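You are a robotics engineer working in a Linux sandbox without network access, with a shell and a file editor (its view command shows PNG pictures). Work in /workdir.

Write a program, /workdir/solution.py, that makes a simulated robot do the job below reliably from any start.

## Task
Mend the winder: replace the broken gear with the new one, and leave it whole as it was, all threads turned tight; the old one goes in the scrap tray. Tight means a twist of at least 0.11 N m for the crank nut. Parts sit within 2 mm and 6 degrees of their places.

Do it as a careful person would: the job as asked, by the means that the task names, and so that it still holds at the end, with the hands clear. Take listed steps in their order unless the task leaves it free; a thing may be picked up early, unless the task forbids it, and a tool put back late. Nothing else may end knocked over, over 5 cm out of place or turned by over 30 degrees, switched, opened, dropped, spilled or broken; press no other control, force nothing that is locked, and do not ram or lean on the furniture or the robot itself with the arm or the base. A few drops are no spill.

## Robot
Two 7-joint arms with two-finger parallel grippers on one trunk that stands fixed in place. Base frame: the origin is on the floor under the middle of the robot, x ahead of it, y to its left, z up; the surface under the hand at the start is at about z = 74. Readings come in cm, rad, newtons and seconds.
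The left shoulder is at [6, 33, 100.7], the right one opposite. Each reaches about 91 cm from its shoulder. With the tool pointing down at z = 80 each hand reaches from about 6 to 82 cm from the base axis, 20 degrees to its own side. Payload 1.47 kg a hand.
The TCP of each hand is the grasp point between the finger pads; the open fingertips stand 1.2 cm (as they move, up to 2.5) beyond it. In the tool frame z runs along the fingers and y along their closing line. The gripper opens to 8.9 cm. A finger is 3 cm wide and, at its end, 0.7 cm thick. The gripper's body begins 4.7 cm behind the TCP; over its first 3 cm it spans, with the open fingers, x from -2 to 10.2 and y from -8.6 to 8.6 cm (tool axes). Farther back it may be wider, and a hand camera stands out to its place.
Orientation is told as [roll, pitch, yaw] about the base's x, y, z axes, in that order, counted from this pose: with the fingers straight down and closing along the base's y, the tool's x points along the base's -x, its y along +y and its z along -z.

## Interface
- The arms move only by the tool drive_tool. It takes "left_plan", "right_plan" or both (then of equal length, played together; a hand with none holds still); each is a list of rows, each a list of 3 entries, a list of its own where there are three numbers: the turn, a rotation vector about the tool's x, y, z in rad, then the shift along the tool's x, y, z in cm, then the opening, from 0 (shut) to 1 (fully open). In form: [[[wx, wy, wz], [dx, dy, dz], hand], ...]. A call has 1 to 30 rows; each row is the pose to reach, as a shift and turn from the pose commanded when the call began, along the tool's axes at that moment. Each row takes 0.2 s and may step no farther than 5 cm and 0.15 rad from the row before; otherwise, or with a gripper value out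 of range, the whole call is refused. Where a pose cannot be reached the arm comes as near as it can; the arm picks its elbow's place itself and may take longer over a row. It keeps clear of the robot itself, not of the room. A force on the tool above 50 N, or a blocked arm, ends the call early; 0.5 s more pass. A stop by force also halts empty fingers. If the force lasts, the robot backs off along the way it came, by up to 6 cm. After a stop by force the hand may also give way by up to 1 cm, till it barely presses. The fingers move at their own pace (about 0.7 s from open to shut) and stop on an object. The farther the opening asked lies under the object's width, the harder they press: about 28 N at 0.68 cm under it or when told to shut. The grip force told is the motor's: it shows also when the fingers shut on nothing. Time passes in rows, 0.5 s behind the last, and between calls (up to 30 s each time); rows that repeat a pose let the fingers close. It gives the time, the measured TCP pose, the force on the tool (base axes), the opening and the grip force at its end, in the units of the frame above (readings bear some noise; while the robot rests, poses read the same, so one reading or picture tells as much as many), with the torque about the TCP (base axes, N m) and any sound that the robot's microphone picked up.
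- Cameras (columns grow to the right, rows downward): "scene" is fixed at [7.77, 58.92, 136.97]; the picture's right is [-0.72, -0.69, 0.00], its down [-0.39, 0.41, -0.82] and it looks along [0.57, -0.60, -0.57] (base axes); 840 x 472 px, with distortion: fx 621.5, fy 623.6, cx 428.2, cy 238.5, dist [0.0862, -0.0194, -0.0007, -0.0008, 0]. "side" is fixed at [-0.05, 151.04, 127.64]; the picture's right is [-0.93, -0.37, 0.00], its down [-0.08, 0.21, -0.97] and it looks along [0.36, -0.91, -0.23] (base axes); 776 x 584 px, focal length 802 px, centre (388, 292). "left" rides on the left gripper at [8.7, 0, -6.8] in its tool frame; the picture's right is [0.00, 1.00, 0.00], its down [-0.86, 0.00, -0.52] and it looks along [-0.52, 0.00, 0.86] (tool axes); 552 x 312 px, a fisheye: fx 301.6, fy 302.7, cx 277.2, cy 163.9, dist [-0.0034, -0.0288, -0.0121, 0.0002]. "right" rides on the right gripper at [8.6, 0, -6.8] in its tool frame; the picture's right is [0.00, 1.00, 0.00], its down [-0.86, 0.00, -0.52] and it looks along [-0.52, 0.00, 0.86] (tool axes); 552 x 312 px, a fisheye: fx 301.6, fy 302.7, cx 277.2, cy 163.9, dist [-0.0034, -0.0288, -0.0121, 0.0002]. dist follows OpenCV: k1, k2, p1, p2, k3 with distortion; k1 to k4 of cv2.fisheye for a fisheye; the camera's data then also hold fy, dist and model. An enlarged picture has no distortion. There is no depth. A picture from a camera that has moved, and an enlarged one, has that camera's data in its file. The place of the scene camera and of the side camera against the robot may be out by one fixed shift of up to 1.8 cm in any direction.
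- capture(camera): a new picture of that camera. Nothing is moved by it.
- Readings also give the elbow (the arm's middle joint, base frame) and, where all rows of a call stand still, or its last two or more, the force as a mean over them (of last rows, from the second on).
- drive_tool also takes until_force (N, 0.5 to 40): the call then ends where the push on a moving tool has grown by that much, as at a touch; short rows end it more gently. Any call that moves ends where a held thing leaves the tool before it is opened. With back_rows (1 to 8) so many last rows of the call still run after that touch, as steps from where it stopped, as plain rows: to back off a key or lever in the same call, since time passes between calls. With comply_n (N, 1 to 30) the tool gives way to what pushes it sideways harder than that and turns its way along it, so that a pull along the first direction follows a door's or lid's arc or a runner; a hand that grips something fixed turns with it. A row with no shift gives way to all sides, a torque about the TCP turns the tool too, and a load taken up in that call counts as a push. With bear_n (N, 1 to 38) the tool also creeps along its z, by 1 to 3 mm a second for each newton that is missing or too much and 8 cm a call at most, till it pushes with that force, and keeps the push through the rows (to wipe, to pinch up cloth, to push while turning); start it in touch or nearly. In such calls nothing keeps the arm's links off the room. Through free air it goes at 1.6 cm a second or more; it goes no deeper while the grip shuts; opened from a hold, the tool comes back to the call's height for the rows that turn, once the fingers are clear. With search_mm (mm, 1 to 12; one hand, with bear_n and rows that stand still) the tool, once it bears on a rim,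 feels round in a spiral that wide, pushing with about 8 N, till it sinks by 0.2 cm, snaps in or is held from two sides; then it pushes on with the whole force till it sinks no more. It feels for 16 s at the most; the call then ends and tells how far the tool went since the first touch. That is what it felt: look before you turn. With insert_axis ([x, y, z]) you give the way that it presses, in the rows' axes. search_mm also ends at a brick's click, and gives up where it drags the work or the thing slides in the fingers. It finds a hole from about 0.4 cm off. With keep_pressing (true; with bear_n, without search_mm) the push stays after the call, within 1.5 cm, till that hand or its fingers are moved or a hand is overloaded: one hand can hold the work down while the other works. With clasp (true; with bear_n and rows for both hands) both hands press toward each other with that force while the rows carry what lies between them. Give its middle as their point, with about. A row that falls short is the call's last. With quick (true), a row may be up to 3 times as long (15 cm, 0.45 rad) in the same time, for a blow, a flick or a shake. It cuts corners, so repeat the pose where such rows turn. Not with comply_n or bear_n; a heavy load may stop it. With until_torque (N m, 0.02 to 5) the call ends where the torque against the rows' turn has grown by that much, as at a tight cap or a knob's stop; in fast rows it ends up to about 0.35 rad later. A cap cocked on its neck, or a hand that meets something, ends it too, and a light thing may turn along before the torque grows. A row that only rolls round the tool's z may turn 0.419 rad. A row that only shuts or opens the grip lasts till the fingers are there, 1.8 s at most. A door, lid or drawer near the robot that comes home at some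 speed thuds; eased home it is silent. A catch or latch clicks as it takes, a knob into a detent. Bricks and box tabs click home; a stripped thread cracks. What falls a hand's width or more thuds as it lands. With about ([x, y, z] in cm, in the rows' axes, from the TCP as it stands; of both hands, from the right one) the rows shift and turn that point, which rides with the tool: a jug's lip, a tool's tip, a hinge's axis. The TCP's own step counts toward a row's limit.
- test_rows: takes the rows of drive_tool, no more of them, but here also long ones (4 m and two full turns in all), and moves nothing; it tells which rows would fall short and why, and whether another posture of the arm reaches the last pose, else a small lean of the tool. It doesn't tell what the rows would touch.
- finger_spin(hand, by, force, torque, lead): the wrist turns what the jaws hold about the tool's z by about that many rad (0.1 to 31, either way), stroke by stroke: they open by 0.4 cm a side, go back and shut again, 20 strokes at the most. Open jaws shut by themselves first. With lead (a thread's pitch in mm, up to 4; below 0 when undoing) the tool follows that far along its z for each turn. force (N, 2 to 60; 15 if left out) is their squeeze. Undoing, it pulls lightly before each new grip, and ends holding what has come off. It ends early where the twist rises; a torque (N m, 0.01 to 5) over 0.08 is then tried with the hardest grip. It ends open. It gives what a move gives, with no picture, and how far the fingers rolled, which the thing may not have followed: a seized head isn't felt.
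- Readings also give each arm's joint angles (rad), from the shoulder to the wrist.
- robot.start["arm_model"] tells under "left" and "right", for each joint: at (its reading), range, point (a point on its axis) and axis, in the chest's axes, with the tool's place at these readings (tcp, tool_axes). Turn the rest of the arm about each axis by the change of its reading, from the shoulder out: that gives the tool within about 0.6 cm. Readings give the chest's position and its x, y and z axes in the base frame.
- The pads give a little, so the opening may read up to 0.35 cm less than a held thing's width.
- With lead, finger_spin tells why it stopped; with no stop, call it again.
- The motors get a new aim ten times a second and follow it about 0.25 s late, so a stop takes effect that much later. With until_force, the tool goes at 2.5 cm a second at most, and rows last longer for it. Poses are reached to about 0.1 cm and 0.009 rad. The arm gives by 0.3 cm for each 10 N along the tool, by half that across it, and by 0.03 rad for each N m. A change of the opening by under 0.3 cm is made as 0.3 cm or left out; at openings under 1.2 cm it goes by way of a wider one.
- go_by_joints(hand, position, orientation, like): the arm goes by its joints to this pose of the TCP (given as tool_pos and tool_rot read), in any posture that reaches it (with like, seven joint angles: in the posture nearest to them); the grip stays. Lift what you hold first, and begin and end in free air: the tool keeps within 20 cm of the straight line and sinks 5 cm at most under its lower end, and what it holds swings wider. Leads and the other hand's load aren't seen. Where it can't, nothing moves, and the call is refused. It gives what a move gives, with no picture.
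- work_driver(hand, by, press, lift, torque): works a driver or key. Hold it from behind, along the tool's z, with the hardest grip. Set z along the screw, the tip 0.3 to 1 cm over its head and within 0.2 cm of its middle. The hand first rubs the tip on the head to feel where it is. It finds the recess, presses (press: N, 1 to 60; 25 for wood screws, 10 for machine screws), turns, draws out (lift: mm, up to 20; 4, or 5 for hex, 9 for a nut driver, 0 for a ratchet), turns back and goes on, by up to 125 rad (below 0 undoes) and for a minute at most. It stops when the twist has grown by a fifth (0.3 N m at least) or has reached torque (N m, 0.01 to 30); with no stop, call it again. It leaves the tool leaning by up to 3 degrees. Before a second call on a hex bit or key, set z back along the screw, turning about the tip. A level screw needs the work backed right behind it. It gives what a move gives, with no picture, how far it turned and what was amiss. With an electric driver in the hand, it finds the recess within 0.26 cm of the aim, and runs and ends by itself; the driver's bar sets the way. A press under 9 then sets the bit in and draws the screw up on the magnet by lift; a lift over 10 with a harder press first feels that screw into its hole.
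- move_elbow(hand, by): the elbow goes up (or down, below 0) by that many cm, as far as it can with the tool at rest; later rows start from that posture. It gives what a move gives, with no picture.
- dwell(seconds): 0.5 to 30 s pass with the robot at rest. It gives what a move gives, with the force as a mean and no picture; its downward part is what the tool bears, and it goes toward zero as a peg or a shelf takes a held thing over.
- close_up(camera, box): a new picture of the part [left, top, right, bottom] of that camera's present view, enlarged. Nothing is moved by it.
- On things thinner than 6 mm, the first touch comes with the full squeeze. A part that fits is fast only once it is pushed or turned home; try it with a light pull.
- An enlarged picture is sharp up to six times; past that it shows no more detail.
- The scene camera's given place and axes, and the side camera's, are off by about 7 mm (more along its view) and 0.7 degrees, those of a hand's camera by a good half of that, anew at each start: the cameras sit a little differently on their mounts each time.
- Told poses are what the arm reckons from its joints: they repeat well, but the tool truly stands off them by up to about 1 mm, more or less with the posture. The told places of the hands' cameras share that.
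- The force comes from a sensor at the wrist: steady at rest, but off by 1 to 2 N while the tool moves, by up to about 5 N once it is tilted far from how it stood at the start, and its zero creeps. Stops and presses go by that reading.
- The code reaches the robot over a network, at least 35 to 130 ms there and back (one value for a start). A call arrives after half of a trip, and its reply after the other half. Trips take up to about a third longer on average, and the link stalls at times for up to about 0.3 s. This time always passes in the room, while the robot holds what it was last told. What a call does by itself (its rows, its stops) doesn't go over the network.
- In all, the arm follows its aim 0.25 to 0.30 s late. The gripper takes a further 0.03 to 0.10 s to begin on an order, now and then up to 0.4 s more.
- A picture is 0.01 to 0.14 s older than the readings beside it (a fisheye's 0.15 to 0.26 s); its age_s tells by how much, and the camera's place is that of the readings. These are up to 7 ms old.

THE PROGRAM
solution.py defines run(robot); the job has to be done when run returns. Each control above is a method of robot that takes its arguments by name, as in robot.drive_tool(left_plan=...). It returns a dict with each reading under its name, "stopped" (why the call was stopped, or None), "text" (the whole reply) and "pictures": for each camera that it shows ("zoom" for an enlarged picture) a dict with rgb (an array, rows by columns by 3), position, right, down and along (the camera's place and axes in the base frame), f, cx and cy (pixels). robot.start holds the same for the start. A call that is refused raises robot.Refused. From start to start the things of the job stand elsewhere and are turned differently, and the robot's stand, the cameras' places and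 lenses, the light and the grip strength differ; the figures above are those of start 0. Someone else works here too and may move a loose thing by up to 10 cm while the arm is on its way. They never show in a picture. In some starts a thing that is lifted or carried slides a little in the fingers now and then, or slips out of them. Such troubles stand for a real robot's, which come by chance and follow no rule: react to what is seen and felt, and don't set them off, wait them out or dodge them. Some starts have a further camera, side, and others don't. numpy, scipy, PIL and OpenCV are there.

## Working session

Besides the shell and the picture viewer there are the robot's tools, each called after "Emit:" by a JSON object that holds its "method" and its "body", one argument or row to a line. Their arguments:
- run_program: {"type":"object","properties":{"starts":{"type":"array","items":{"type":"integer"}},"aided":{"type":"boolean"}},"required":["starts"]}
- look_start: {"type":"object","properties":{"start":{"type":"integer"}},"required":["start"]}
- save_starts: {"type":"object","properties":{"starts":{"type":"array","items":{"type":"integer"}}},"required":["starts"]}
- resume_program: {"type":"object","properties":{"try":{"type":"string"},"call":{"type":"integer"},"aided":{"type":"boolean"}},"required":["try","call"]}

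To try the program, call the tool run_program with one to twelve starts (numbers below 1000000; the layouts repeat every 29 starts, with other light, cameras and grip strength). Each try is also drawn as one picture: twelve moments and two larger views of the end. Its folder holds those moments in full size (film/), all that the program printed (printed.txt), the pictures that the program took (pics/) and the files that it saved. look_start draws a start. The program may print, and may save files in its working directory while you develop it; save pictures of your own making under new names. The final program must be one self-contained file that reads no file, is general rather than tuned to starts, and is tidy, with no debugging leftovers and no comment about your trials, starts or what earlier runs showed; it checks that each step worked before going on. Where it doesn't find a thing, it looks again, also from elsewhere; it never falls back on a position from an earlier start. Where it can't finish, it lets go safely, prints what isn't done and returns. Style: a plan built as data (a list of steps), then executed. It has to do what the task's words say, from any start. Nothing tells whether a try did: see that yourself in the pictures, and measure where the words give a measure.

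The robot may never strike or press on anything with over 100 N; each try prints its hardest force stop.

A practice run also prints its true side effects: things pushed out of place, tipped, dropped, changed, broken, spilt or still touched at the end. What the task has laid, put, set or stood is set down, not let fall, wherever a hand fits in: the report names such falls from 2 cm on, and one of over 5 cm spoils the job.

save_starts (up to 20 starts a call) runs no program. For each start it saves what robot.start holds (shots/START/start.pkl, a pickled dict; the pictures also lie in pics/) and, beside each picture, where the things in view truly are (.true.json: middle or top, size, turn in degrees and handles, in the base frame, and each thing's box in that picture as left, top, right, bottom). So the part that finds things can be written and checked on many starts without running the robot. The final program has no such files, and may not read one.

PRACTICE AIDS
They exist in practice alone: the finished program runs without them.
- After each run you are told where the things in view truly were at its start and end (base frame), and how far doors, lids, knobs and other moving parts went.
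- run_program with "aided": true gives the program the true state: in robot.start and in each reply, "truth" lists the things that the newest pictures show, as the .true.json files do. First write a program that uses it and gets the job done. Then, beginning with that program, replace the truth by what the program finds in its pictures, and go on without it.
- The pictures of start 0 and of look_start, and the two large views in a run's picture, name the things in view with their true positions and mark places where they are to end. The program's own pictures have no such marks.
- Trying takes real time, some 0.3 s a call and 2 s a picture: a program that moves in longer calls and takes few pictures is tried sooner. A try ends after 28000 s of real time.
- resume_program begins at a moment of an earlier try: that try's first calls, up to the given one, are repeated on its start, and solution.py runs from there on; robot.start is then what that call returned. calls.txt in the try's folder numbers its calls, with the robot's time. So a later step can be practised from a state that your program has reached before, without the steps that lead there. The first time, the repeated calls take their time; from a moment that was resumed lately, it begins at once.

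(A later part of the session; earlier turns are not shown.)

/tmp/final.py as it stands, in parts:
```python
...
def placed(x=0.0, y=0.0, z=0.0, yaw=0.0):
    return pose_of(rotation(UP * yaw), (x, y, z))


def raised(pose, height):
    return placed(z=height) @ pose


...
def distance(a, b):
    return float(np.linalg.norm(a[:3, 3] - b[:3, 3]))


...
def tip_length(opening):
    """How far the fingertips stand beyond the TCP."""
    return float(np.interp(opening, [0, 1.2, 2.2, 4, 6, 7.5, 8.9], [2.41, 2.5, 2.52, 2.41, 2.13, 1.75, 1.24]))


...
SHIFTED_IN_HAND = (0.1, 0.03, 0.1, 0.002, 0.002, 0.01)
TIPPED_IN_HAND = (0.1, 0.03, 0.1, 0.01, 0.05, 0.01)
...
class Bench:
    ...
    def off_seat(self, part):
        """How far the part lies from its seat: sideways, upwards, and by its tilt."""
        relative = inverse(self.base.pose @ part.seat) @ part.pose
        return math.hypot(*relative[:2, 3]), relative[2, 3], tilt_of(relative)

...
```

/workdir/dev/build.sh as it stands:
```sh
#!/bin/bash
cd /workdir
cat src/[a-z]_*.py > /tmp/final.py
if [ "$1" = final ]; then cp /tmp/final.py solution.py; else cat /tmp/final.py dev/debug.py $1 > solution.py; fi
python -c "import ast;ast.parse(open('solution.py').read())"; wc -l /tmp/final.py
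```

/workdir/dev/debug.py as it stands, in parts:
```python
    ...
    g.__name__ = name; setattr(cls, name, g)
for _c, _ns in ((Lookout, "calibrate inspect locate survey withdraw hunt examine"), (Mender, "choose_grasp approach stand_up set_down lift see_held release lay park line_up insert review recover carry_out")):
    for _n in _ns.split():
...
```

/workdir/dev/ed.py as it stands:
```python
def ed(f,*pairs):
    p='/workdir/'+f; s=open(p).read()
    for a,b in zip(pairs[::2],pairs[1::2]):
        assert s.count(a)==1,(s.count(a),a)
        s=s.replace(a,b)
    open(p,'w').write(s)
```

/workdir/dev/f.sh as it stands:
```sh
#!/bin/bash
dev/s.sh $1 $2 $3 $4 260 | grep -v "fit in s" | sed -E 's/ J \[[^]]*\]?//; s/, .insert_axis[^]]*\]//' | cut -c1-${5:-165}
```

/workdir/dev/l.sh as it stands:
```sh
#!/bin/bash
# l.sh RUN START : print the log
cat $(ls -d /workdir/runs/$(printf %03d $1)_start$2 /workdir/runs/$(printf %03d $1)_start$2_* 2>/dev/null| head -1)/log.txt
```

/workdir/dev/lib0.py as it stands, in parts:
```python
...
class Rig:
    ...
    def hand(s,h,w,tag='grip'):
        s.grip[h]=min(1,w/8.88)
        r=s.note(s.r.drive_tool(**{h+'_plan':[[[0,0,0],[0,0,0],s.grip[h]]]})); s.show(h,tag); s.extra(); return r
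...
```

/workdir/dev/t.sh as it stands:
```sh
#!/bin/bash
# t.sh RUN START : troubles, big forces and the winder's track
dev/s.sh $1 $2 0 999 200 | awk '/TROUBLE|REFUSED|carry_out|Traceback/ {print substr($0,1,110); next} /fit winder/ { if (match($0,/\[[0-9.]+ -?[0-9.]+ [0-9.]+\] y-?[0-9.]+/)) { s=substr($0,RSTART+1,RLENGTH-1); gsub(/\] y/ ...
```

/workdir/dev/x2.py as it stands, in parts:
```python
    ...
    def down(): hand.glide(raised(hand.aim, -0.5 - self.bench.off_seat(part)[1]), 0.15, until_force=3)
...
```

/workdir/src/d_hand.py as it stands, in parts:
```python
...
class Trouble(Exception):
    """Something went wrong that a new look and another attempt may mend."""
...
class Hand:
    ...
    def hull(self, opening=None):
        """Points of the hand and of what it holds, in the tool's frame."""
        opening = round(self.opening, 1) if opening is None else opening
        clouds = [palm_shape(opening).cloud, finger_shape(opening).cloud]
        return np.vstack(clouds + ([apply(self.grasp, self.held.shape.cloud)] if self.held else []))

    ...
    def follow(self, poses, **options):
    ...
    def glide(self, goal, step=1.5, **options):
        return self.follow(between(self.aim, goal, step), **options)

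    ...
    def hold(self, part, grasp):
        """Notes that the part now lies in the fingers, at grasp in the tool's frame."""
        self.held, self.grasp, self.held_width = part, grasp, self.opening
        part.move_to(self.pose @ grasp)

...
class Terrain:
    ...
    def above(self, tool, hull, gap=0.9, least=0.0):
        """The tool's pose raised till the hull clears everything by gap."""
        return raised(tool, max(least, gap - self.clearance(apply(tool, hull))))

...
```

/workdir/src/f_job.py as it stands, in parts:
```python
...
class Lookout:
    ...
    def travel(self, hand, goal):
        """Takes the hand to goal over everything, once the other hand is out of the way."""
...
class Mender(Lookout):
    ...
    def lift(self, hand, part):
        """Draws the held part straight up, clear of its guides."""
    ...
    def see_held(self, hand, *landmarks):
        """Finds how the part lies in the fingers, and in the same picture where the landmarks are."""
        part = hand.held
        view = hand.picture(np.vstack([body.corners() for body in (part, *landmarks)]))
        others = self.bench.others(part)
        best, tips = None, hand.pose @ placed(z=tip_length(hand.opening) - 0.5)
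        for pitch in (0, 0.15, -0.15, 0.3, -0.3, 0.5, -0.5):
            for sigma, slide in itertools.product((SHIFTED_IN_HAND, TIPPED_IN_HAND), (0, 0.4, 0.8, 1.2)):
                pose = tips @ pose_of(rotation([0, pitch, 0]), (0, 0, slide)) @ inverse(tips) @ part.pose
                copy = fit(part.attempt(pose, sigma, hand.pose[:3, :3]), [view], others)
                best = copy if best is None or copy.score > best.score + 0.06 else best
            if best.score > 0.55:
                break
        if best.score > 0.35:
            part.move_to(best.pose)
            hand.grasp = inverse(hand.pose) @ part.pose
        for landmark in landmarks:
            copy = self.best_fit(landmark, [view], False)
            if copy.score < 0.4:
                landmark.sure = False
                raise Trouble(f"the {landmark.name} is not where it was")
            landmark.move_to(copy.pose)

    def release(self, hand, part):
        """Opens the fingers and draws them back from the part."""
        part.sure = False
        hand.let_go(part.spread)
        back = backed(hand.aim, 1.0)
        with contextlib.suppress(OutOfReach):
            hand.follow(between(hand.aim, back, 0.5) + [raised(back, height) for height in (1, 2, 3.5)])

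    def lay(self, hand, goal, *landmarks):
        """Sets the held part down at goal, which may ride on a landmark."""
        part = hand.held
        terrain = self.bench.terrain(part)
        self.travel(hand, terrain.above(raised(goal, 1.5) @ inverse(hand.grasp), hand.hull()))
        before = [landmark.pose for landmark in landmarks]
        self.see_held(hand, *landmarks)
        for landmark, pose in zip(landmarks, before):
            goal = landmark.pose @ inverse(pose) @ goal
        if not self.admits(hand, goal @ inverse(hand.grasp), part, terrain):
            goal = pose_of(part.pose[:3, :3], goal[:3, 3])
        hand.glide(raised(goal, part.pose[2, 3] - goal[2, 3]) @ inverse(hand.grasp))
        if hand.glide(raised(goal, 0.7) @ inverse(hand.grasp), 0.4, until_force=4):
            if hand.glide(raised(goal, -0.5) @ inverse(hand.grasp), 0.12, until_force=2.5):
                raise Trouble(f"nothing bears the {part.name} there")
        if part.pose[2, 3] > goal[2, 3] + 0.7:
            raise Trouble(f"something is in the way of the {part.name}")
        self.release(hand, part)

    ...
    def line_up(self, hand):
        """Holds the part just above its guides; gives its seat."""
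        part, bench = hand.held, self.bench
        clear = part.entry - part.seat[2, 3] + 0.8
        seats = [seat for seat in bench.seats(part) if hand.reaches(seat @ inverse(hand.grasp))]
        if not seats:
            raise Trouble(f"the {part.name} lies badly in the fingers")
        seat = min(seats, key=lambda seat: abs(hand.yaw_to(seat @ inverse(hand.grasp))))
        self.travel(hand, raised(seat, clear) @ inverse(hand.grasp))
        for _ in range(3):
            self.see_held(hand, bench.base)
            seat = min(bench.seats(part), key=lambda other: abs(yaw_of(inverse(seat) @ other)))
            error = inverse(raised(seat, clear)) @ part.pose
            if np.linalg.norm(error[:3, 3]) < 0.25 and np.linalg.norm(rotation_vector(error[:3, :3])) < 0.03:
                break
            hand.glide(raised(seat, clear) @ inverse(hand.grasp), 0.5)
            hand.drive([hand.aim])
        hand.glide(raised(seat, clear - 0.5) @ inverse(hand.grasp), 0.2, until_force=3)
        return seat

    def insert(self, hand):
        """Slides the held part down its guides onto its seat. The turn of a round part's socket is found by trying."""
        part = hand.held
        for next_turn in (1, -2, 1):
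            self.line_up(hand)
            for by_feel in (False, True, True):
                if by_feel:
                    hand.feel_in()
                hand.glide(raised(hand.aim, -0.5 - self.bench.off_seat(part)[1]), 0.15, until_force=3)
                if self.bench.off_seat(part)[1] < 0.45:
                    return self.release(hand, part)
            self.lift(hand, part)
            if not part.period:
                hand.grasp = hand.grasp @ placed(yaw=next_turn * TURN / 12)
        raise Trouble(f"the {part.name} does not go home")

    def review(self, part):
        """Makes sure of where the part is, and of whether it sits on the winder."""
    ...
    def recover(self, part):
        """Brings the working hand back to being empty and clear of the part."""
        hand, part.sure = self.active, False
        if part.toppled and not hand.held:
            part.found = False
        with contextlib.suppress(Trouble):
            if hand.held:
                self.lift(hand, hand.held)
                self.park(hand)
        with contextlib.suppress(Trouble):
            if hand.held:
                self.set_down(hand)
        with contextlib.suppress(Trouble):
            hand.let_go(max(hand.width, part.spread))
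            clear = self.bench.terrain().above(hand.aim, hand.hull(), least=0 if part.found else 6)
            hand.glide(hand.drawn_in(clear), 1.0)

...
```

```bash
cd /workdir; cat dev/s.sh; ls runs | tail -4; ls runs/040* | head -20
```

```text
#!/bin/bash
# s.sh RUN START FROM_CALL TO_CALL [WIDTH]: the log between two calls, shortened
dev/l.sh $1 $2 | awk -v a=$3 -v b=$4 '{n=substr($0,2,3)+0} n>=a && n<=b' | sed -E 's/^\[ *([0-9]+) +[0-9]+\] */\1 /; s/ T \[[^]]*\]//; s/; the commanded pose now lies.*//; s/changed by as much as was asked/touch/; s/until_force/uf/; s/ drive / /' | cut -c1-${5:-170}
040_start144
040_start145
040_start146
040_start147
runs/040_start136:
calls.txt
film
film.png
log.txt
o000_survey.jpg
o001_winder.jpg
o002_winder.jpg
o003_winder.jpg
o004_winder.jpg
o005_calibrate.jpg
o005_winder.jpg
o006_scraptray.jpg
o007_scraptray.jpg
o008_sight.jpg
o010_newgear.jpg
o010_sight.jpg
o010_sightings.jpg
o011_winder.jpg
o012_see_held.jpg
```

```bash
cd /workdir; cat dev/l.sh; dev/t.sh 040_start146; dev/t.sh 040 146 2>&1 | head -3; ls runs/040_start146/log.txt
```

```text
#!/bin/bash
# l.sh RUN START : print the log
cat $(ls -d /workdir/runs/$(printf %03d $1)_start$2 /workdir/runs/$(printf %03d $1)_start$2_* 2>/dev/null| head -1)/log.txt
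cat: /log.txt: No such file or directory
runs/040_start146/log.txtdev/l.sh: line 3: printf: 040_start146: invalid octal number
dev/l.sh: line 3: printf: 040_start146: invalid octal number
cat: /log.txt: No such file or directory
```

```bash
cd /workdir; dev/t.sh 40 146
```

```text
9 fit winder v[3] (True,) score 0.68 n1492 flat [62.90 15.40 74.81] y-93.3 t0.1 7.7s
11 fit winder v[4] (True,) score 0.69 n1392 flat [62.89 14.53 74.81] y-93.3 t0.1 7.8s
13 fit winder v[5] (True,) score 0.71 n1648 flat [64.13 14.56 74.78] y-93.3 t0.1 8.0s
24 carry_out  cone
27 fit winder v[10] (False,) score 0.71 n1117 flat [63.51 15.00 74.80] y-93.4 t0.0 1.0s
40 carry_out  nut
66 carry_out  crank
81 carry_out  guard
97 carry_out  broken gear
113 carry_out  winder
115 carry_out  new gear
160 carry_out  guard
177 carry_out  crank
194 carry_out  nut
201 TROUBLE the nut slipped out of the left hand
239 carry_out  cone
247 TROUBLE the left arm fell short
249 TROUBLE the cone slipped out of the left hand
355 TROUBLE the left arm fell short
356 TROUBLE there is no room for the cone
357 TROUBLE the left arm fell short
393 carry_out  crank
393 carry_out  cone
```

```bash
cd /workdir; dev/f.sh 40 146 239 256 200; echo ...; dev/f.sh 40 146 340 398 200
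```

```text
239 fit winder v[54, 55] (False,) score 0.64 n2155 flat [63.31 14.97 74.76] y-94.2 t0.2 1.4s
239 fit nut v[54, 55] (False,) score 0.69 n606 free [63.29 14.98 80.07] y-94.0 t0.9 0.5s
239 = nut [63.29 14.98 80.07] y-94.0 t0.9 seat [ 0.01 -0.04  0.02]
239 carry_out  cone
239 review cone
239 = cone [41.77 19.33 73.99] y-93.6 t0.0 seat [22.85 -4.53  0.  ]
239 choose_grasp cone 
239 approach left cone 
240 . l 1  -> [65.02, 15.93, 94.26] [0.003, 0.0, 1.965] F [-0.3, -0.1, -0.4] o 5.96  
241 . l 10  -> [41.76, 19.3, 86.34] [-0.005, 0.003, 2.031] F [0.0, 0.1, -0.6] o 5.96  
242 fit cone v[56] (False,) score 0.76 n320 flat [41.76 19.34 73.99] y-93.6 t0.0 0.3s
243 . l 1  -> [41.73, 19.31, 85.32] [-0.004, 0.003, 2.03] F [0.2, -0.1, -0.5] o 5.96  
244 . l 10 {'uf': 5} -> [41.74, 19.32, 81.86] [-0.002, -0.005, 2.032] F [-0.2, 0.0, -0.5] o 5.96  
245 . l 1  -> [41.74, 19.32, 81.86] [-0.002, -0.005, 2.04] F [0.0, 0.3, -0.5] o 3.6  
245 lift left cone
246 . l 3 {'uf': 9} -> [41.73, 19.25, 82.84] [-0.002, -0.005, 2.04] F [0.2, 0.1, -0.8] o 3.6  
246 insert left
246 line_up left
247 . l 17  -> [64.35, 24.42, 90.16] [-0.007, 0.011, 2.027] F [-3.5, 0.0, 19.4] o 3.16  
247 TROUBLE the left arm fell short
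247 recover cone
247 lift left cone
248 . l 1 {'uf': 9} -> [64.34, 24.44, 90.16] [-0.007, 0.011, 2.027] F [-2.5, -0.2, 16.4] o 3.16  
248 park left
248 lay left 
249 . l 16  -> [54.71, 22.53, 86.7] [0.005, 0.0, 2.026] F [0.1, 0.2, -0.3] o 2.76 row 8: the held thing left the tool; the commanded pose is now the measured one 
249 TROUBLE the cone slipped out of the left hand
250 . l 1  -> [54.69, 22.58, 86.67] [0.007, 0.0, 2.028] F [0.0, 0.2, -0.2] o 6.04  
251 . l 6  -> [54.66, 22.51, 92.69] [0.005, 0.0, 2.028] F [-0.4, -0.1, -0.5] o 6.04  
251 review cone
251 locate cone
251 hunt cone
252 . l 2  -> [54.67, 22.52, 92.65] [0.007, 0.0, 2.028] F [-0.3, 0.0, -0.7] o 6.04  
253 . l go_by  {'position': [54.67, 22.52, 92.65], 'orientation': [0.007, 0.0, 2.028], 'like': [0, 0.3, 0, 1.995, 0, 1.018, -0.869]} -> [54.67, 22.52, 92.66] [0.007, 0.0, 2.026] F [-0.4, 0.5, -0.3] o 
254 . l 5  -> [57.15, 17.31, 93.23] [-0.002, 0.0, 2.026] F [0.0, 0.0, -0.8] o 6.04  
255 . l 1  -> [57.15, 17.3, 93.23] [-0.002, 0.0, 2.026] F [0.0, -0.1, -0.6] o 8.84  
256 sight cone v[57] [54.68 22.52 76.  ] 6s 0.45 [68.53 17.21 83.60] y-94.9 t105.9 next 0.33/t4 0.28/t99 0.28/t3 0.20/t4 0.18/t3
256 examine cone
...
341 . l 13  -> [57.42, 39.84, 92.42] [0.003, -0.003, -1.386] F [0.0, -0.1, -0.5] o 8.88  
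342 sight cone v[90, 91] [58.03 35.98 78.18] 11s 0.78 [61.94 37.28 78.68] y-61.8 t105.8 next 0.40/t73 0.40/t73 0.39/t73 0.23/t27 0.18
342 fit cone v[90, 91] (False,) score 0.78 n585 free [61.94 37.28 78.68] y-61.8 t105.8 0.2s
342 = cone [61.94 37.28 78.68] y-61.8 t105.8 seat [12.92  0.21  1.85]
342 = cone [61.94 37.28 78.68] y-61.8 t105.8 seat [12.92  0.21  1.85]
342 stand_up cone
342 approach left cone 
343 . l 1  -> [57.43, 39.85, 92.42] [0.003, -0.003, -1.387] F [0.0, 0.0, -0.5] o 5.96  
344 . l 24  -> [55.78, 36.33, 87.08] [0.004, -0.285, 2.354] F [0.2, 0.1, -0.1] o 5.96  
345 . l 20  -> [54.47, 33.63, 82.6] [0.005, -0.501, 0.452] F [0.0, -0.7, -0.4] o 5.96  
346 fit cone v[92] (False,) score 0.75 n308 free [61.89 37.31 78.44] y-61.5 t103.9 0.2s
347 . l 1  -> [54.97, 33.9, 81.53] [0.005, -0.501, 0.452] F [-0.2, -0.7, -0.6] o 5.96  
348 . l 11 {'uf': 5} -> [56.5, 34.63, 78.39] [-0.004, -0.501, 0.457] F [0.3, -0.5, -0.3] o 5.96  
349 . l 1  -> [56.5, 34.62, 78.41] [-0.004, -0.501, 0.457] F [0.1, -0.4, -0.3] o 3.84  
349 lift left cone
350 . l 3 {'uf': 9} -> [56.45, 34.62, 79.33] [-0.004, -0.499, 0.457] F [-0.1, -0.2, -1.3] o 3.84  
350 lay left 
351 . l 30  -> [56.95, 35.12, 82.48] [0.0, 0.831, 2.597] F [0.4, -0.2, -1.4] o 3.84  
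352 . l 10  -> [57.12, 35.2, 82.63] [0.005, 1.189, -3.1] F [0.5, -0.7, -1.2] o 3.8  
352 see_held left
353 = cone [57.63 35.21 76.58] y94.3 t9.0 seat [12.44 -1.9   0.16]
354 . l 1  -> [57.15, 35.22, 82.73] [0.003, 1.189, -3.102] F [0.3, -0.9, -1.1] o 3.8  
355 . l 3 {'uf': 4} -> [57.12, 35.25, 82.32] [0.003, 1.189, -3.102] F [0.3, -0.6, -1.2] o 3.8  
355 TROUBLE the left arm fell short
355 recover cone
355 lift left cone
356 . l 3 {'uf': 9} -> [57.17, 35.18, 83.31] [0.006, 1.189, -3.093] F [0.2, -0.5, -1.7] o 3.8  
356 park left
356 TROUBLE there is no room for the cone
356 set_down left
357 . l 18 {'uf': 3} -> [57.23, 35.16, 81.76] [-0.004, 1.176, -3.1] F [0.0, -0.4, -1.4] o 3.8  
357 TROUBLE the left arm fell short
358 . l 1  -> [57.23, 35.16, 81.76] [-0.004, 1.176, -3.1] F [0.0, -0.3, -1.1] o 5.96  
359 . l 7  -> [57.25, 35.24, 88.04] [-0.004, 1.176, -3.1] F [0.4, -0.3, -0.6] o 5.96  
359 review cone
359 locate cone
359 inspect cone
360 . l 6  -> [57.22, 35.22, 99.11] [-0.004, 1.176, -3.1] F [-0.3, -1.0, -1.4] o 5.96  
361 . l go_by  {'position': [57.22, 35.22, 99.11], 'orientation': [-0.004, 1.176, -3.1], 'like': [0, 0.3, 0, 2.602, 0, 0.857, -1.398]} -> [57.22, 35.23, 99.08] [-0.002, 1.178, -3.101] F [0.4, -0.3, -1
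362 . l 12  -> [59.84, 35.21, 91.12] [0.0, -0.003, -3.096] F [0.0, -0.2, 0.0] o 5.96  
363 fit cone v[94] (False,) score 0.76 n328 flat [57.98 35.26 74.80] y94.8 t0.0 0.3s
363 = cone [57.98 35.26 74.80] y94.8 t0.0 seat [12.31 -3.68  0.  ]
363 = cone [57.98 35.26 74.80] y94.8 t0.0 seat [12.31 -3.68  0.  ]
363 choose_grasp cone 
363 approach left cone 
364 . l 4  -> [57.93, 35.25, 87.18] [0.0, 0.0, -3.058] F [0.0, 0.3, -0.4] o 5.96  
365 fit cone v[95] (False,) score 0.73 n320 flat [57.97 35.23 74.79] y94.8 t0.0 0.2s
366 . l 1  -> [57.97, 35.27, 86.28] [0.0, 0.0, -3.058] F [-0.3, -0.3, 0.0] o 6.0  
367 . l 11 {'uf': 5} -> [58.01, 35.21, 82.65] [0.0, -0.002, -3.058] F [-0.1, 0.3, -0.6] o 5.96  
368 . l 1  -> [58.02, 35.21, 82.66] [0.0, 0.0, -3.058] F [-0.1, 0.6, -0.5] o 3.56  
368 lift left cone
369 . l 3 {'uf': 9} -> [57.95, 35.17, 83.68] [0.0, 0.0, -3.058] F [-0.1, 0.0, -0.9] o 3.56  
369 insert left
369 line_up left
370 . l 14  -> [64.03, 24.62, 88.64] [0.002, -0.004, 3.072] F [-0.4, -0.1, -1.1] o 3.48  
370 see_held left winder
371 fit winder v[96] (False,) score 0.71 n1066 flat [63.28 15.00 74.79] y-94.2 t0.0 0.8s
371 = cone [63.94 24.61 80.23] y86.0 t0.3 seat [0.07 1.66 0.01]
372 . l 2  -> [64.08, 24.59, 89.22] [0.002, -0.002, 3.072] F [-0.1, 0.0, -0.8] o 3.48  
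373 . l 1  -> [64.07, 24.61, 89.2] [0.002, -0.002, 3.072] F [-0.2, 0.1, -0.7] o 3.48  
373 see_held left winder
374 fit winder v[97] (False,) score 0.70 n1056 flat [63.29 14.99 74.79] y-94.3 t0.0 0.8s
374 = cone [63.99 24.60 80.75] y86.0 t0.2 seat [0.06 2.18 0.  ]
375 . l 3 {'uf': 3} -> [64.0, 24.58, 88.63] [-0.001, 0.002, 3.074] F [-0.6, 0.0, -1.3] o 3.48  
376 . l 15 {'uf': 3} -> [64.09, 24.55, 88.35] [-0.003, 0.005, 3.074] F [0.4, 0.3, -0.5] o 3.48 row 6: F touch
377 . l 1 {'bear_n': 5, 'search_mm': 2} -> [63.91, 24.4, 88.27] [0.004, 0.005, 3.066] F [0.8, -0.7, 3.7] o 3.52  the left tool went sin
378 . l 12 {'uf': 3} -> [63.93, 24.41, 88.27] [0.004, 0.005, 3.075] F [0.5, -0.2, 0.4] o 3.52 row 3: F touch
379 . l 1 {'bear_n': 5, 'search_mm': 2} -> [64.0, 24.31, 88.2] [0.0, 0.002, 3.056] F [-0.2, 0.2, 3.8] o 3.52  the left tool went since th
380 . l 12 {'uf': 3} -> [63.96, 24.31, 88.2] [0.0, 0.002, 3.073] F [0.1, 0.3, 0.9] o 3.52 row 3: F touch
380 lift left cone
381 . l 3 {'uf': 9} -> [63.89, 24.26, 89.26] [0.0, 0.002, 3.073] F [0.2, -0.1, -1.2] o 3.52  
381 line_up left
382 . l 9  -> [64.0, 24.44, 89.23] [0.0, 0.002, 2.565] F [-0.1, 0.0, -0.7] o 3.52  
382 see_held left winder
383 fit winder v[98] (False,) score 0.70 n1041 flat [63.27 14.99 74.79] y-94.3 t0.0 0.8s
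383 = cone [63.95 24.48 80.91] y87.0 t0.2 seat [0.07 2.33 0.  ]
384 . l 4 {'uf': 3} -> [64.0, 24.44, 88.6] [0.0, 0.002, 2.557] F [0.0, -0.1, -0.6] o 3.52  
385 . l 15 {'uf': 3} -> [64.02, 24.42, 88.2] [0.0, 0.002, 2.557] F [-0.2, -0.2, -0.3] o 3.52 row 6: F touch
386 . l 1 {'bear_n': 5, 'search_mm': 2} -> [63.98, 24.53, 86.81] [0.006, -0.003, 2.562] F [0.2, -0.1, 0.0] o 3.52 row 1: it sank and b
387 . l 3 {'uf': 3} -> [64.0, 24.52, 86.81] [0.006, -0.003, 2.562] F [0.1, -0.5, -0.4] o 3.52 row 3: F touch
387 release left cone
388 . l 1  -> [63.99, 24.52, 86.8] [0.006, -0.003, 2.562] F [-0.1, -0.2, -0.5] o 6.04  
389 . l 5  -> [64.0, 24.54, 91.31] [0.006, -0.003, 2.562] F [0.1, 0.2, -0.3] o 6.04  
389 = cone [63.89 24.54 78.49] y86.8 t0.3 seat [ 0.09 -0.09  0.01]
389 review cone
390 . l 6  -> [66.8, 17.37, 94.2] [0.0, 0.0, 2.561] F [0.0, 0.0, -0.4] o 6.04  
392 . l 13  -> [66.57, 22.18, 94.21] [0.003, 0.0, -2.414] F [0.0, -0.2, -0.3] o 6.04  
393 fit winder v[99, 100] (False,) score 0.64 n2157 flat [63.31 14.97 74.79] y-94.2 t0.0 1.5s
393 fit cone v[99, 100] (False,) score 0.65 n558 free [63.96 24.51 78.60] y86.8 t0.1 0.5s
393 = cone [63.96 24.51 78.60] y86.8 t0.1 seat [0.04 0.04 0.  ]
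393 carry_out  crank
393 review crank
393 = crank [63.31 14.95 78.56] y-94.3 t2.8 seat [ 0.02 -0.    0.05]
393 carry_out  cone
393 review cone
393 = cone [63.96 24.51 78.60] y86.8 t0.1 seat [0.04 0.04 0.  ]
393 review crank
394 . l 4  -> [66.56, 22.2, 95.58] [0.003, 0.0, -2.414] F [0.1, -0.2, -0.5] o 6.04  
396 . l 13  -> [66.88, 17.35, 95.62] [-0.004, -0.002, 2.562] F [-0.1, -0.1, -0.3] o 6.04  
397 fit winder v[101, 102] (False,) score 0.73 n2155 flat [63.29 14.98 74.80] y-94.3 t0.1 1.5s
397 fit crank v[101, 102] (False,) score 0.60 n584 free [63.35 14.97 78.72] y-92.7 t4.5 0.5s
397 = crank [63.35 14.97 78.72] y-92.7 t4.5 seat [0.06 0.14 0.08]
397 withdraw left
398 . l 13  -> [43.96, 44.96, 97.74] [0.0, 0.0, 2.618] F [-0.2, 0.1, -0.4] o 6.04  
398 withdraw right
```

```bash
cd /workdir; ls runs/040_start146 | grep -v -E '^(o|v)[0-9]{3}|^state' ; cat runs/040_start146/printed.txt; ls runs/040_start146/film; cat shots/0/pics/*left*.true.json | head -c 2500
```

```text
calls.txt
film
film.png
log.txt
pics
printed.txt
solution.py
the nut slipped out of the left hand; looking again
the left arm fell short; looking again
the left arm fell short; looking again
calls 398 pictures 102 t 1302 real 2215
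00_0s.png
01_51s.png
02_83s.png
03_122s.png
04_210s.png
05_376s.png
06_444s.png
07_554s.png
08_717s.png
09_920s.png
10_1086s.png
11_1302s.png
{"time_s": 0.0, "things": [{"name": "winder base", "centre": [60.4, 18.5, 80.1], "size": [20.6, 10.8, 10.6], "yaw": -119.0, "tilt": 0, "foot_top_z": [74.8, 85.4], "box": [97, 105, 219, 240]}, {"name": "new gear", "centre": [64.1, -11.7, 76.4], "size": [8.4, 8.4, 3.3], "yaw": -112.0, "tilt": 0, "foot_top_z": [74.8, 78.1], "box": [21, 161, 51, 200]}, {"name": "gear guard", "centre": [59.8, 17.5, 78.8], "size": [17.2, 9.6, 1.8], "yaw": -119.0, "tilt": 0, "foot_top_z": [77.9, 79.7], "box": [92, 119, 205, 205]}, {"name": "winder crank", "centre": [57.0, 12.6, 80.7], "size": [6.2, 2.8, 4.2], "yaw": -119.0, "tilt": 4, "foot_top_z": [78.4, 83.0], "box": [81, 145, 128, 176]}, {"name": "winding cone", "centre": [62.6, 22.5, 83.3], "size": [7.2, 7.2, 9.5], "yaw": -119.0, "tilt": 0, "foot_top_z": [78.6, 88.1], "box": [149, 177, 199, 245]}, {"name": "crank nut", "centre": [57.9, 14.2, 80.9], "size": [2.2, 2.2, 1.4], "yaw": -119.0, "tilt": 0, "foot_top_z": [80.2, 81.6], "box": [105, 164, 121, 181]}, {"name": "broken gear", "centre": [57.9, 14.2, 78.3], "size": [8.4, 8.4, 3.3], "yaw": -119.0, "tilt": 0, "foot_top_z": [76.7, 80.0], "box": [113, 133, 137, 170]}, {"name": "scrap tray", "top": [52.2, -2.5, 75.2], "size": [10.8, 10.4], "yaw": -4.0}, {"name": "scrap tray", "centre": [52.2, -2.5, 75.8], "size": [11.6, 11.2, 2.0], "yaw": -94.0, "tilt": 0, "foot_top_z": [74.8, 76.8], "box": [14, 83, 80, 158]}, {"name": "winder parts board", "centre": [58.9, 18.3, 74.4], "size": [66.0, 24.0, 0.8], "yaw": -94.0, "tilt": 0, "foot_top_z": [74.0, 74.8], "box": [3, 61, 384, 225]}]}
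```

```bash
cd /workdir; python - <<'E'
exec(open('dev/ed.py').read())
ed('src/f_job.py',
'''        best, tips = None, hand.pose @ placed(z=tip_length(hand.opening) - 0.5)
        for pitch in (0, 0.15, -0.15, 0.3, -0.3, 0.5, -0.5):
            for sigma, slide in itertools.product((SHIFTED_IN_HAND, TIPPED_IN_HAND), (0, 0.4, 0.8, 1.2)):
''','''        best, tips = None, hand.pose @ placed(z=tip_length(hand.opening) - 0.5)
        slides = np.arange(0, 3.3 if hand.opening < hand.held_width - 0.14 else 1.3, 0.4)
        for pitch in (0, 0.15, -0.15, 0.3, -0.3, 0.5, -0.5):
            for sigma, slide in itertools.product((SHIFTED_IN_HAND, TIPPED_IN_HAND), slides):
''',
'''            hand.grasp = inverse(hand.pose) @ part.pose
        for landmark in landmarks:
''','''            hand.hold(part, inverse(hand.pose) @ part.pose)
        for landmark in landmarks:
''',
'''    def release(self, hand, part):
''','''    def carry(self, hand, place, gap=None):
        """Takes the held part to that place, or over it by gap, and feels its way at the end: it may have slid down."""
        terrain = self.bench.terrain(hand.held)
        for _ in range(4):
            goal = place @ inverse(hand.grasp)
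            goal = terrain.above(goal, hand.hull(), gap) if gap else goal
            route = terrain.route(hand, goal) + [goal]
            felt = sum(distance(pose, goal) < 6 for pose in route)
            hand.follow(route[:-felt])
            if hand.follow(route[-felt:], until_force=5):
                return
            hand.glide(raised(hand.aim, 1))
            self.see_held(hand)
        raise Trouble(f"something is in the way of the {hand.held.name}")

    def release(self, hand, part):
''',
'''        self.travel(hand, terrain.above(raised(goal, 1.5) @ inverse(hand.grasp), hand.hull()))
''','''        self.carry(hand, raised(goal, 1.5), gap=0.9)
''',
'''        self.travel(hand, raised(seat, clear) @ inverse(hand.grasp))
''','''        self.carry(hand, raised(seat, clear))
''',
'''                if self.bench.off_seat(part)[1] < 0.45:
                    return self.release(hand, part)
            self.lift(hand, part)
''','''                if self.bench.off_seat(part)[1] < 0.45:
                    break
            else:
                self.see_held(hand)
            if self.bench.off_seat(part)[1] < 0.45:
                return self.release(hand, part)
            self.lift(hand, part)
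''',
'''            if hand.held:
                self.lift(hand, hand.held)
''','''            if hand.held:
                self.see_held(hand)
                self.lift(hand, hand.held)
''')
E
grep -n "travel" src/f_job.py
```

```text
23:    def travel(self, hand, goal):
57:            self.travel(hand, tool)
306:        self.travel(hand, terrain.above(backed(part.pose @ grasp.arrival, 4.5), hand.hull(), gap=0.3))
```

```bash
cd /workdir; python - <<'E'
exec(open('dev/ed.py').read())
ed('src/f_job.py',
'''            hand.hold(part, inverse(hand.pose) @ part.pose)
        for landmark in landmarks:
''','''            hand.grasp = inverse(hand.pose) @ part.pose
        for landmark in landmarks:
''')
ed('dev/debug.py','lift see_held release','lift see_held carry release')
E
dev/build.sh; awk 'length>120' src/*.py
```

```text
1825 /tmp/final.py
```

Emit:
{"method": "run_program", "body": {
  "starts": [146,135,136,126]
}}

```text
start 146: the program ran to its end; ended at 902 s after 255 calls; force stops 0; side effects: none; picture: runs/041_start146/film.png
truly, at the start (base frame, cm): winder base middle [63.8, 19.9, 80.1], turned -93.0 degrees; new gear middle [71.1, -14.5, 76.4], turned 44.0 degrees; gear guard middle [63.7, 18.8, 78.8], turned -93.0 degrees; winder crank middle [63.4, 13.2, 80.7], turned -93.0 degrees; winding cone middle [64.0, 24.6, 83.3], turned -93.0 degrees; crank nut middle [63.5, 15.0, 80.9], turned -93.0 degrees; broken gear middle [63.5, 15.0, 78.3], turned -93.0 degrees; scrap tray top [52.7, -1.8, 75.2], turned 9.0 degrees; scrap tray middle [52.7, -1.8, 75.8], turned -81.0 degrees; winder parts board middle [59.4, 18.7, 74.4], turned -90.0 degrees
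truly, at the end (base frame, cm): winder base middle [63.6, 19.9, 80.1], turned -94.0 degrees; new gear middle [63.2, 15.0, 78.3], turned 86.0 degrees; gear guard middle [63.5, 18.8, 78.8], turned -95.0 degrees; winder crank middle [63.1, 13.2, 80.7], turned -95.0 degrees; winding cone middle [63.9, 24.5, 83.3], turned -95.0 degrees; crank nut middle [63.2, 15.0, 80.9], turned 108.0 degrees; broken gear middle [52.7, -1.8, 76.8], turned -93.0 degrees; scrap tray top [52.7, -1.8, 75.2], turned 9.0 degrees; lavender soap middle [57.0, 70.0, 75.0], turned -95.0 degrees; winder parts board middle [59.4, 18.7, 74.4], turned -90.0 degrees; cedar ring middle [58.0, 78.0, 74.8], turned 90.0 degrees
the new gear slipped out of the right hand; looking again
calls 255 pictures 58 t 902 real 1349

start 135: the program ran to its end; ended at 968 s after 270 calls; force stops 0; side effects: none; picture: runs/041_start135/film.png
truly, at the start (base frame, cm): winder base middle [59.3, 9.1, 80.1], turned -66.0 degrees; new gear middle [65.4, -22.1, 76.4], turned -40.0 degrees; gear guard middle [59.8, 8.1, 78.8], turned -66.0 degrees; winder crank middle [62.1, 3.0, 80.7], turned -66.0 degrees; winding cone middle [57.4, 13.4, 83.3], turned -66.0 degrees; crank nut middle [61.3, 4.6, 80.9], turned -66.0 degrees; broken gear middle [61.3, 4.6, 78.3], turned -66.0 degrees; scrap tray top [51.6, -15.1, 75.2], turned -4.0 degrees; scrap tray middle [51.6, -15.1, 75.8], turned -94.0 degrees; winder parts board middle [58.4, 5.7, 74.4], turned -94.0 degrees; winder leaflet middle [86.0, 9.6, 87.3], turned -86.0 degrees
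truly, at the end (base frame, cm): winder base middle [59.3, 9.1, 80.1], turned -66.0 degrees; new gear middle [61.3, 4.6, 78.3], turned -64.0 degrees; gear guard middle [59.8, 8.1, 78.8], turned -66.0 degrees; winder crank middle [62.1, 3.0, 80.7], turned -65.0 degrees; winding cone middle [57.3, 13.4, 83.3], turned -49.0 degrees; crank nut middle [61.3, 4.6, 80.9], turned 167.0 degrees; broken gear middle [51.7, -15.1, 76.8], turned -65.0 degrees; scrap tray top [51.6, -15.1, 75.2], turned -4.0 degrees; lavender soap middle [57.0, 65.0, 75.0], turned -95.0 degrees; scrap tray middle [51.6, -15.1, 75.8], turned -94.0 degrees; cedar ring middle [58.0, 73.0, 74.8], turned 90.0 degrees; folded jumper middle [40.4, 80.5, 78.3], turned -89.0 degrees; folded jumper middle [41.0, 81.3, 75.8], turned -91.0 degrees
the guard slipped out of the left hand; looking again
calls 270 pictures 61 t 968 real 1459

start 136: the program ran to its end; ended at 1113 s after 329 calls; force stops 0; side effects: none; picture: runs/041_start136/film.png
truly, at the start (base frame, cm): winder base middle [64.9, 11.8, 80.1], turned -85.0 degrees; new gear middle [75.9, -13.5, 76.4], turned 77.0 degrees; gear guard middle [65.0, 10.7, 78.8], turned -85.0 degrees; winder crank middle [65.5, 5.1, 80.7], turned -85.0 degrees; winding cone middle [64.4, 16.4, 83.3], turned -85.0 degrees; crank nut middle [65.3, 6.9, 80.9], turned -85.0 degrees; broken gear middle [65.3, 6.9, 78.3], turned -85.0 degrees; scrap tray top [61.4, -8.7, 75.2], turned -80.0 degrees; scrap tray middle [61.4, -8.7, 75.8], turned -170.0 degrees; winder parts board middle [65.0, 14.2, 74.4], turned -91.0 degrees
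truly, at the end (base frame, cm): winder base middle [64.9, 11.7, 80.1], turned -85.0 degrees; new gear middle [65.3, 6.8, 78.3], turned 96.0 degrees; gear guard middle [65.0, 10.6, 78.8], turned -84.0 degrees; winder crank middle [65.6, 5.0, 80.7], turned -84.0 degrees; winding cone middle [64.5, 16.4, 83.3], turned -5.0 degrees; crank nut middle [65.3, 6.8, 80.9], turned 88.0 degrees; broken gear middle [61.4, -8.7, 76.8], turned -85.0 degrees; scrap tray top [61.3, -8.7, 75.2], turned -80.0 degrees; lavender soap middle [62.0, 70.0, 75.0], turned -95.0 degrees; winder parts board middle [65.0, 14.2, 74.4], turned -91.0 degrees; cedar ring middle [63.0, 78.0, 74.8], turned 90.0 degrees
the cone slipped out of the left hand; looking again
calls 329 pictures 77 t 1113 real 1704

start 126: the program ran to its end; ended at 901 s after 262 calls; force stops 0; side effects: none; picture: runs/041_start126/film.png
truly, at the start (base frame, cm): winder base middle [62.4, 21.6, 80.1], turned -102.0 degrees; new gear middle [72.0, -24.9, 76.2], turned 159.0 degrees; gear guard middle [62.1, 20.5, 78.8], turned -102.0 degrees; winder crank middle [60.9, 15.0, 80.7], turned -102.0 degrees; winding cone middle [63.3, 26.2, 83.3], turned -102.0 degrees; crank nut middle [61.3, 16.8, 80.9], turned -102.0 degrees; broken gear middle [61.3, 16.8, 78.3], turned -102.0 degrees; scrap tray top [60.4, -3.8, 75.2], turned 88.0 degrees; scrap tray middle [60.4, -3.8, 75.8], turned -2.0 degrees; lavender soap middle [62.0, 65.0, 75.0], turned -95.0 degrees; winder parts board middle [63.0, 9.7, 74.4], turned -89.0 degrees
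truly, at the end (base frame, cm): winder base middle [62.3, 21.6, 80.1], turned -102.0 degrees; new gear middle [61.3, 16.8, 78.3], turned 168.0 degrees; gear guard middle [62.1, 20.4, 78.8], turned -102.0 degrees; winder crank middle [60.9, 15.0, 80.7], turned -102.0 degrees; winding cone middle [63.3, 26.1, 83.3], turned -104.0 degrees; crank nut middle [61.3, 16.8, 80.9], turned 99.0 degrees; broken gear middle [59.5, -3.6, 76.8], turned -102.0 degrees; scrap tray top [60.4, -3.8, 75.2], turned 88.0 degrees; lavender soap middle [62.0, 65.0, 75.0], turned -95.0 degrees; folded jumper middle [45.4, 80.5, 78.3], turned -89.0 degrees; cedar ring middle [63.0, 73.0, 74.8], turned 90.0 degrees; folded jumper middle [46.0, 81.3, 75.8], turned -91.0 degrees
calls 262 pictures 60 t 901 real 1322
```

```bash
cd /workdir; dev/t.sh 41 135 | tail -22; dev/f.sh 41 135 225 270 190
```

```text
9 fit winder v[3] (True,) score 0.72 n1373 free [61.56 4.43 75.23] y-65.6 t0.2 7.5s
11 fit winder v[4] (True,) score 0.69 n1424 free [61.55 4.78 75.24] y-65.5 t0.2 7.5s
13 fit winder v[5] (True,) score 0.73 n1702 free [61.11 4.63 75.27] y-65.6 t0.1 7.8s
22 carry_out  cone
39 carry_out  nut
63 carry_out  crank
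79 carry_out  guard
96 carry_out  broken gear
113 carry_out  winder
115 carry_out  new gear
148 carry_out  guard
159 TROUBLE the guard slipped out of the left hand
186 carry_out  crank
206 carry_out  nut
231 carry_out  cone
249 carry_out  crank
249 carry_out  cone
261 carry_out  cone
225 . l finge  {'by': 12.566370614359172, 'force': 25, 'lead': 1.0, 'torque': 0.2} -> [61.38, 4.68, 83.23] [0.0, -0.007, 0.883] F [-0.4, 0.5, 0.4] o 3.21 the twist at the wrist rose to the t
225 release left nut
226 . l 1  -> [61.38, 4.68, 83.23] [0.0, -0.007, 0.883] F [-0.6, 0.5, 0.4] o 3.51  
227 . l 5  -> [61.37, 4.67, 87.71] [-0.001, -0.007, 0.883] F [-0.5, 0.6, 0.0] o 3.48  
227 = nut [61.34 4.60 80.16] y-65.5 t0.0 seat [0. 0. 0.]
227 review nut
228 . l 6  -> [56.97, 5.08, 94.68] [-0.002, 0.003, 0.883] F [-0.4, 0.6, 0.4] o 3.48  
230 . l 13  -> [62.21, 5.03, 94.68] [0.003, 0.002, 2.192] F [-0.6, 0.6, 0.5] o 3.48  
231 fit winder v[49, 50] (False,) score 0.74 n2177 flat [61.31 4.63 74.83] y-65.7 t0.0 1.5s
231 fit nut v[49, 50] (False,) score 0.75 n608 free [61.31 4.62 80.20] y-65.5 t0.4 0.5s
231 = nut [61.31 4.62 80.20] y-65.5 t0.4 seat [0.01 0.03 0.01]
231 carry_out  cone
231 review cone
231 = cone [54.18 25.61 74.82] y-66.0 t0.0 seat [12.66 -3.78  0.  ]
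231 choose_grasp cone 
231 approach left cone 
232 . l 1  -> [62.21, 5.04, 94.68] [0.003, 0.002, 2.192] F [-0.6, 0.6, 0.4] o 5.99  
233 . l 9  -> [54.1, 25.6, 87.21] [0.004, -0.002, 1.997] F [-0.5, 0.7, 0.6] o 5.99  
234 fit cone v[51] (False,) score 0.81 n319 flat [54.13 25.62 74.83] y-66.0 t0.0 0.2s
235 . l 1  -> [54.07, 25.65, 86.24] [0.002, -0.002, 1.988] F [-0.4, 0.5, 0.5] o 5.99  
236 . l 11 {'uf': 5} -> [54.1, 25.57, 82.69] [0.002, -0.002, 1.988] F [-0.4, 0.6, 0.6] o 5.99  
237 . l 1  -> [54.15, 25.66, 82.71] [-0.003, 0.005, 1.988] F [-0.5, 0.2, 0.9] o 3.59  
237 lift left cone
238 . l 3 {'uf': 9} -> [54.07, 25.6, 83.76] [-0.005, 0.005, 1.988] F [-0.4, 0.4, -0.1] o 3.59  
238 insert left
238 line_up left
238 carry left 
239 . l 9  -> [56.47, 16.85, 94.08] [-0.002, 0.0, 1.997] F [-0.5, 0.9, 0.4] o 3.59  
240 . l 6 {'uf': 5} -> [57.41, 13.34, 88.7] [-0.003, 0.002, 1.997] F [-0.4, 0.7, 0.1] o 3.59  
240 see_held left winder
241 fit winder v[52] (False,) score 0.77 n476 flat [61.31 4.63 74.81] y-65.6 t0.0 0.7s
241 = cone [57.43 13.35 80.80] y-65.6 t0.4 seat [0.09 2.21 0.01]
242 . l 3 {'uf': 3} -> [57.39, 13.34, 88.13] [0.003, -0.005, 2.005] F [-0.4, 0.6, 0.1] o 3.59  
243 . l 15 {'uf': 3} -> [57.37, 13.31, 86.54] [0.003, -0.005, 2.005] F [-0.1, 0.5, 0.8] o 3.59 row 15: F touch
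243 release left cone
244 . l 1  -> [57.37, 13.31, 86.54] [0.003, -0.005, 2.005] F [-0.3, 0.5, 0.5] o 5.97  
245 . l 6  -> [57.39, 13.34, 91.07] [0.003, -0.004, 2.005] F [-0.5, 0.7, 0.2] o 5.97  
245 = cone [57.32 13.35 78.64] y-65.1 t0.3 seat [0.02 0.05 0.01]
245 review cone
246 . l 6  -> [61.42, 4.66, 94.61] [0.002, -0.002, 2.0] F [-0.4, 0.7, 0.3] o 5.97  
248 . l 13  -> [63.76, 9.26, 94.68] [0.003, 0.0, -2.972] F [-0.4, 0.6, 0.4] o 5.97  
249 fit winder v[53, 54] (False,) score 0.77 n2247 flat [61.29 4.63 74.79] y-65.6 t0.0 1.8s
249 fit cone v[53, 54] (False,) score 0.72 n423 free [57.34 13.37 78.63] y-65.1 t0.1 0.5s
249 = cone [57.34 13.37 78.63] y-65.1 t0.1 seat [0.01 0.06 0.  ]
249 carry_out  crank
249 review crank
249 = crank [61.27 4.61 78.61] y-69.8 t3.9 seat [0.03 0.03 0.07]
249 carry_out  cone
249 review cone
249 = cone [57.34 13.37 78.63] y-65.1 t0.1 seat [0.01 0.06 0.  ]
249 review crank
250 . l 4  -> [63.73, 9.25, 96.0] [0.003, 0.0, -2.974] F [-0.4, 0.6, 0.5] o 5.97  
252 . l 13  -> [59.89, 12.71, 96.01] [0.004, 0.004, -1.661] F [-0.6, 0.7, 0.5] o 5.97  
253 fit winder v[55, 56] (False,) score 0.72 n2178 flat [61.33 4.64 74.81] y-65.6 t0.0 1.6s
253 fit crank v[55, 56] (False,) score 0.65 n578 free [61.34 4.63 78.76] y-69.8 t4.0 0.5s
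253 = crank [61.34 4.63 78.76] y-69.8 t4.0 seat [0.01 0.17 0.07]
253 choose_grasp cone 
253 approach left cone 
254 . l 4  -> [57.36, 13.35, 91.05] [0.004, 0.004, -1.661] F [-0.6, 0.5, 0.6] o 5.97  
255 fit winder v[57] (False,) score 0.76 n1207 flat [61.32 4.63 74.81] y-65.6 t0.0 1.0s
256 . l 1  -> [57.34, 13.37, 90.03] [-0.005, -0.005, -1.662] F [-0.4, 0.5, 0.6] o 5.97  
257 . l 11 {'uf': 5} -> [57.38, 13.39, 86.49] [-0.005, -0.004, -1.663] F [-0.4, 0.6, 0.4] o 5.97  
258 . l 1  -> [57.37, 13.35, 86.52] [-0.003, 0.004, -1.664] F [-0.4, 0.5, 0.6] o 3.56  
259 . l 3  -> [57.34, 13.32, 86.53] [-0.004, 0.003, -1.38] F [-0.5, 0.8, 0.6] o 3.56  
259 release left cone
260 . l 1  -> [57.34, 13.33, 86.53] [-0.005, 0.003, -1.38] F [-0.5, 0.7, 0.4] o 5.97  
261 . l 5  -> [57.39, 13.4, 90.99] [-0.002, 0.002, -1.38] F [-0.2, 0.5, 0.4] o 5.97  
261 = cone [57.36 13.37 78.64] y-65.1 t0.1 seat [0.01 0.06 0.  ]
261 review crank
261 = crank [61.33 4.63 78.76] y-63.8 t4.0 seat [0.01 0.17 0.07]
261 carry_out  cone
261 review cone
262 . l 5  -> [58.68, 12.56, 94.68] [0.002, -0.002, -1.381] F [-0.5, 0.7, 0.4] o 5.97  
264 . l 13  -> [63.37, 10.41, 94.67] [0.0, 0.002, -2.689] F [-0.4, 0.6, 0.4] o 5.97  
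265 fit winder v[58, 59] (False,) score 0.75 n2204 flat [61.32 4.60 74.82] y-65.6 t0.0 1.7s
265 fit cone v[58, 59] (False,) score 0.73 n594 free [57.36 13.32 78.66] y-65.1 t0.2 0.5s
265 = cone [57.36 13.32 78.66] y-65.1 t0.2 seat [0.01 0.07 0.  ]
265 review crank
266 . l 4  -> [63.4, 10.31, 96.07] [0.0, 0.002, -2.689] F [-0.4, 0.6, 0.7] o 5.97  
268 . l 13  -> [58.72, 12.59, 96.06] [0.001, -0.002, -1.38] F [-0.2, 0.6, 0.4] o 5.97  
269 fit winder v[60, 61] (False,) score 0.77 n2328 flat [61.32 4.59 74.82] y-65.6 t0.1 1.7s
269 fit crank v[60, 61] (False,) score 0.68 n544 free [61.27 4.50 78.57] y-64.6 t4.0 0.5s
269 = crank [61.27 4.50 78.57] y-64.6 t4.0 seat [ 0.1  -0.03  0.07]
269 withdraw left
270 . l 13  -> [44.0, 45.02, 97.67] [-0.004, -0.002, -1.569] F [-0.1, 0.6, 0.3] o 5.97  
270 withdraw right
```

```bash
cd /workdir; cp solution.py /tmp/sol_keep.py; cat > solution.py <<'E'
import math
def run(robot):
    out=[]; a=0; names=set()
    for d in [0]+[4]*7+[-4]*14+[4]*9:
        a+=d
        if d: robot.drive_tool(left_plan=[[[0,0,-math.radians(d)],[0,0,0],2.84/8.88]])
        T={}
        for cam in ("scene",):
            for t in robot.capture(camera=cam).get("truth",[]): T[t["name"]]=t.get("yaw")
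        out.append(f"{a}:"+"/".join(str(T.get(n)) for n in ("winding cone","spindle pinion","new gear","winder crank")).replace(".0","").replace("None","-"))
    print(" ".join(out))
E
```

```text
(no output)
```

Emit:
{"method": "resume_program", "body": {
  "try": "041_start135",
  "call": 258,
  "aided": true
}}

```text
start 135: the program ran to its end; ended at 976 s after 61 calls; force stops 0; side effects: winder cone is still touched; picture: runs/042_start135/film.png
truly, at the start (base frame, cm): winder base middle [59.3, 9.1, 80.1], turned -66.0 degrees; new gear middle [65.4, -22.1, 76.4], turned -40.0 degrees; gear guard middle [59.8, 8.1, 78.8], turned -66.0 degrees; winder crank middle [62.1, 3.0, 80.7], turned -66.0 degrees; winding cone middle [57.4, 13.4, 83.3], turned -66.0 degrees; crank nut middle [61.3, 4.6, 80.9], turned -66.0 degrees; broken gear middle [61.3, 4.6, 78.3], turned -66.0 degrees; scrap tray top [51.6, -15.1, 75.2], turned -4.0 degrees; scrap tray middle [51.6, -15.1, 75.8], turned -94.0 degrees; winder parts board middle [58.4, 5.7, 74.4], turned -94.0 degrees; winder leaflet middle [86.0, 9.6, 87.3], turned -86.0 degrees
truly, at the end (base frame, cm): winder base middle [59.3, 9.1, 80.1], turned -66.0 degrees; new gear middle [61.3, 4.6, 78.3], turned -68.0 degrees; gear guard middle [59.8, 8.1, 78.8], turned -66.0 degrees; winder crank middle [62.0, 2.9, 80.7], turned -68.0 degrees; winding cone middle [57.3, 13.4, 83.3], turned -57.0 degrees; crank nut middle [61.3, 4.6, 80.9], turned 167.0 degrees; broken gear middle [51.7, -15.1, 76.8], turned -65.0 degrees; scrap tray top [51.6, -15.1, 75.2], turned -4.0 degrees; winder parts board middle [58.4, 5.7, 74.4], turned -94.0 degrees; winder leaflet middle [86.0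, 9.6, 87.3], turned -86.0 degrees; scrap tray middle [51.6, -15.1, 75.8], turned -94.0 degrees
0:-65/-/-70/-70 4:-61/-/-69/-69 8:-57/-/-68/-68 12:-53/-/-66/-66 16:-49/-/-65/-65 20:-45/-/-63/-63 24:-41/-/-61/-61 28:-37/-/-60/-60 24:-41/-/-60/-60 20:-45/-/-60/-60 16:-49/-/-60/-60 12:-53/-/-60/-60 8:-57/-/-60/-60 4:-61/-/-60/-60 0:-65/-/-61/-61 -4:-69/-/-62/-62 -8:-73/-/-63/-63 -12:-77/-/-64/-64 -16:-81/-/-66/-66 -20:-85/-/-68/-68 -24:-89/-/-69/-69 -28:-93/-/-70/-70 -24:-89/-/-70/-70 -20:-85/-/-70/-70 -16:-81/-/-70/-70 -12:-77/-/-70/-70 -8:-73/-/-70/-70 -4:-69/-/-70/-70 0:-65/-/-70/-70 4:-61/-/-69/-69 8:-57/-/-68/-68
```

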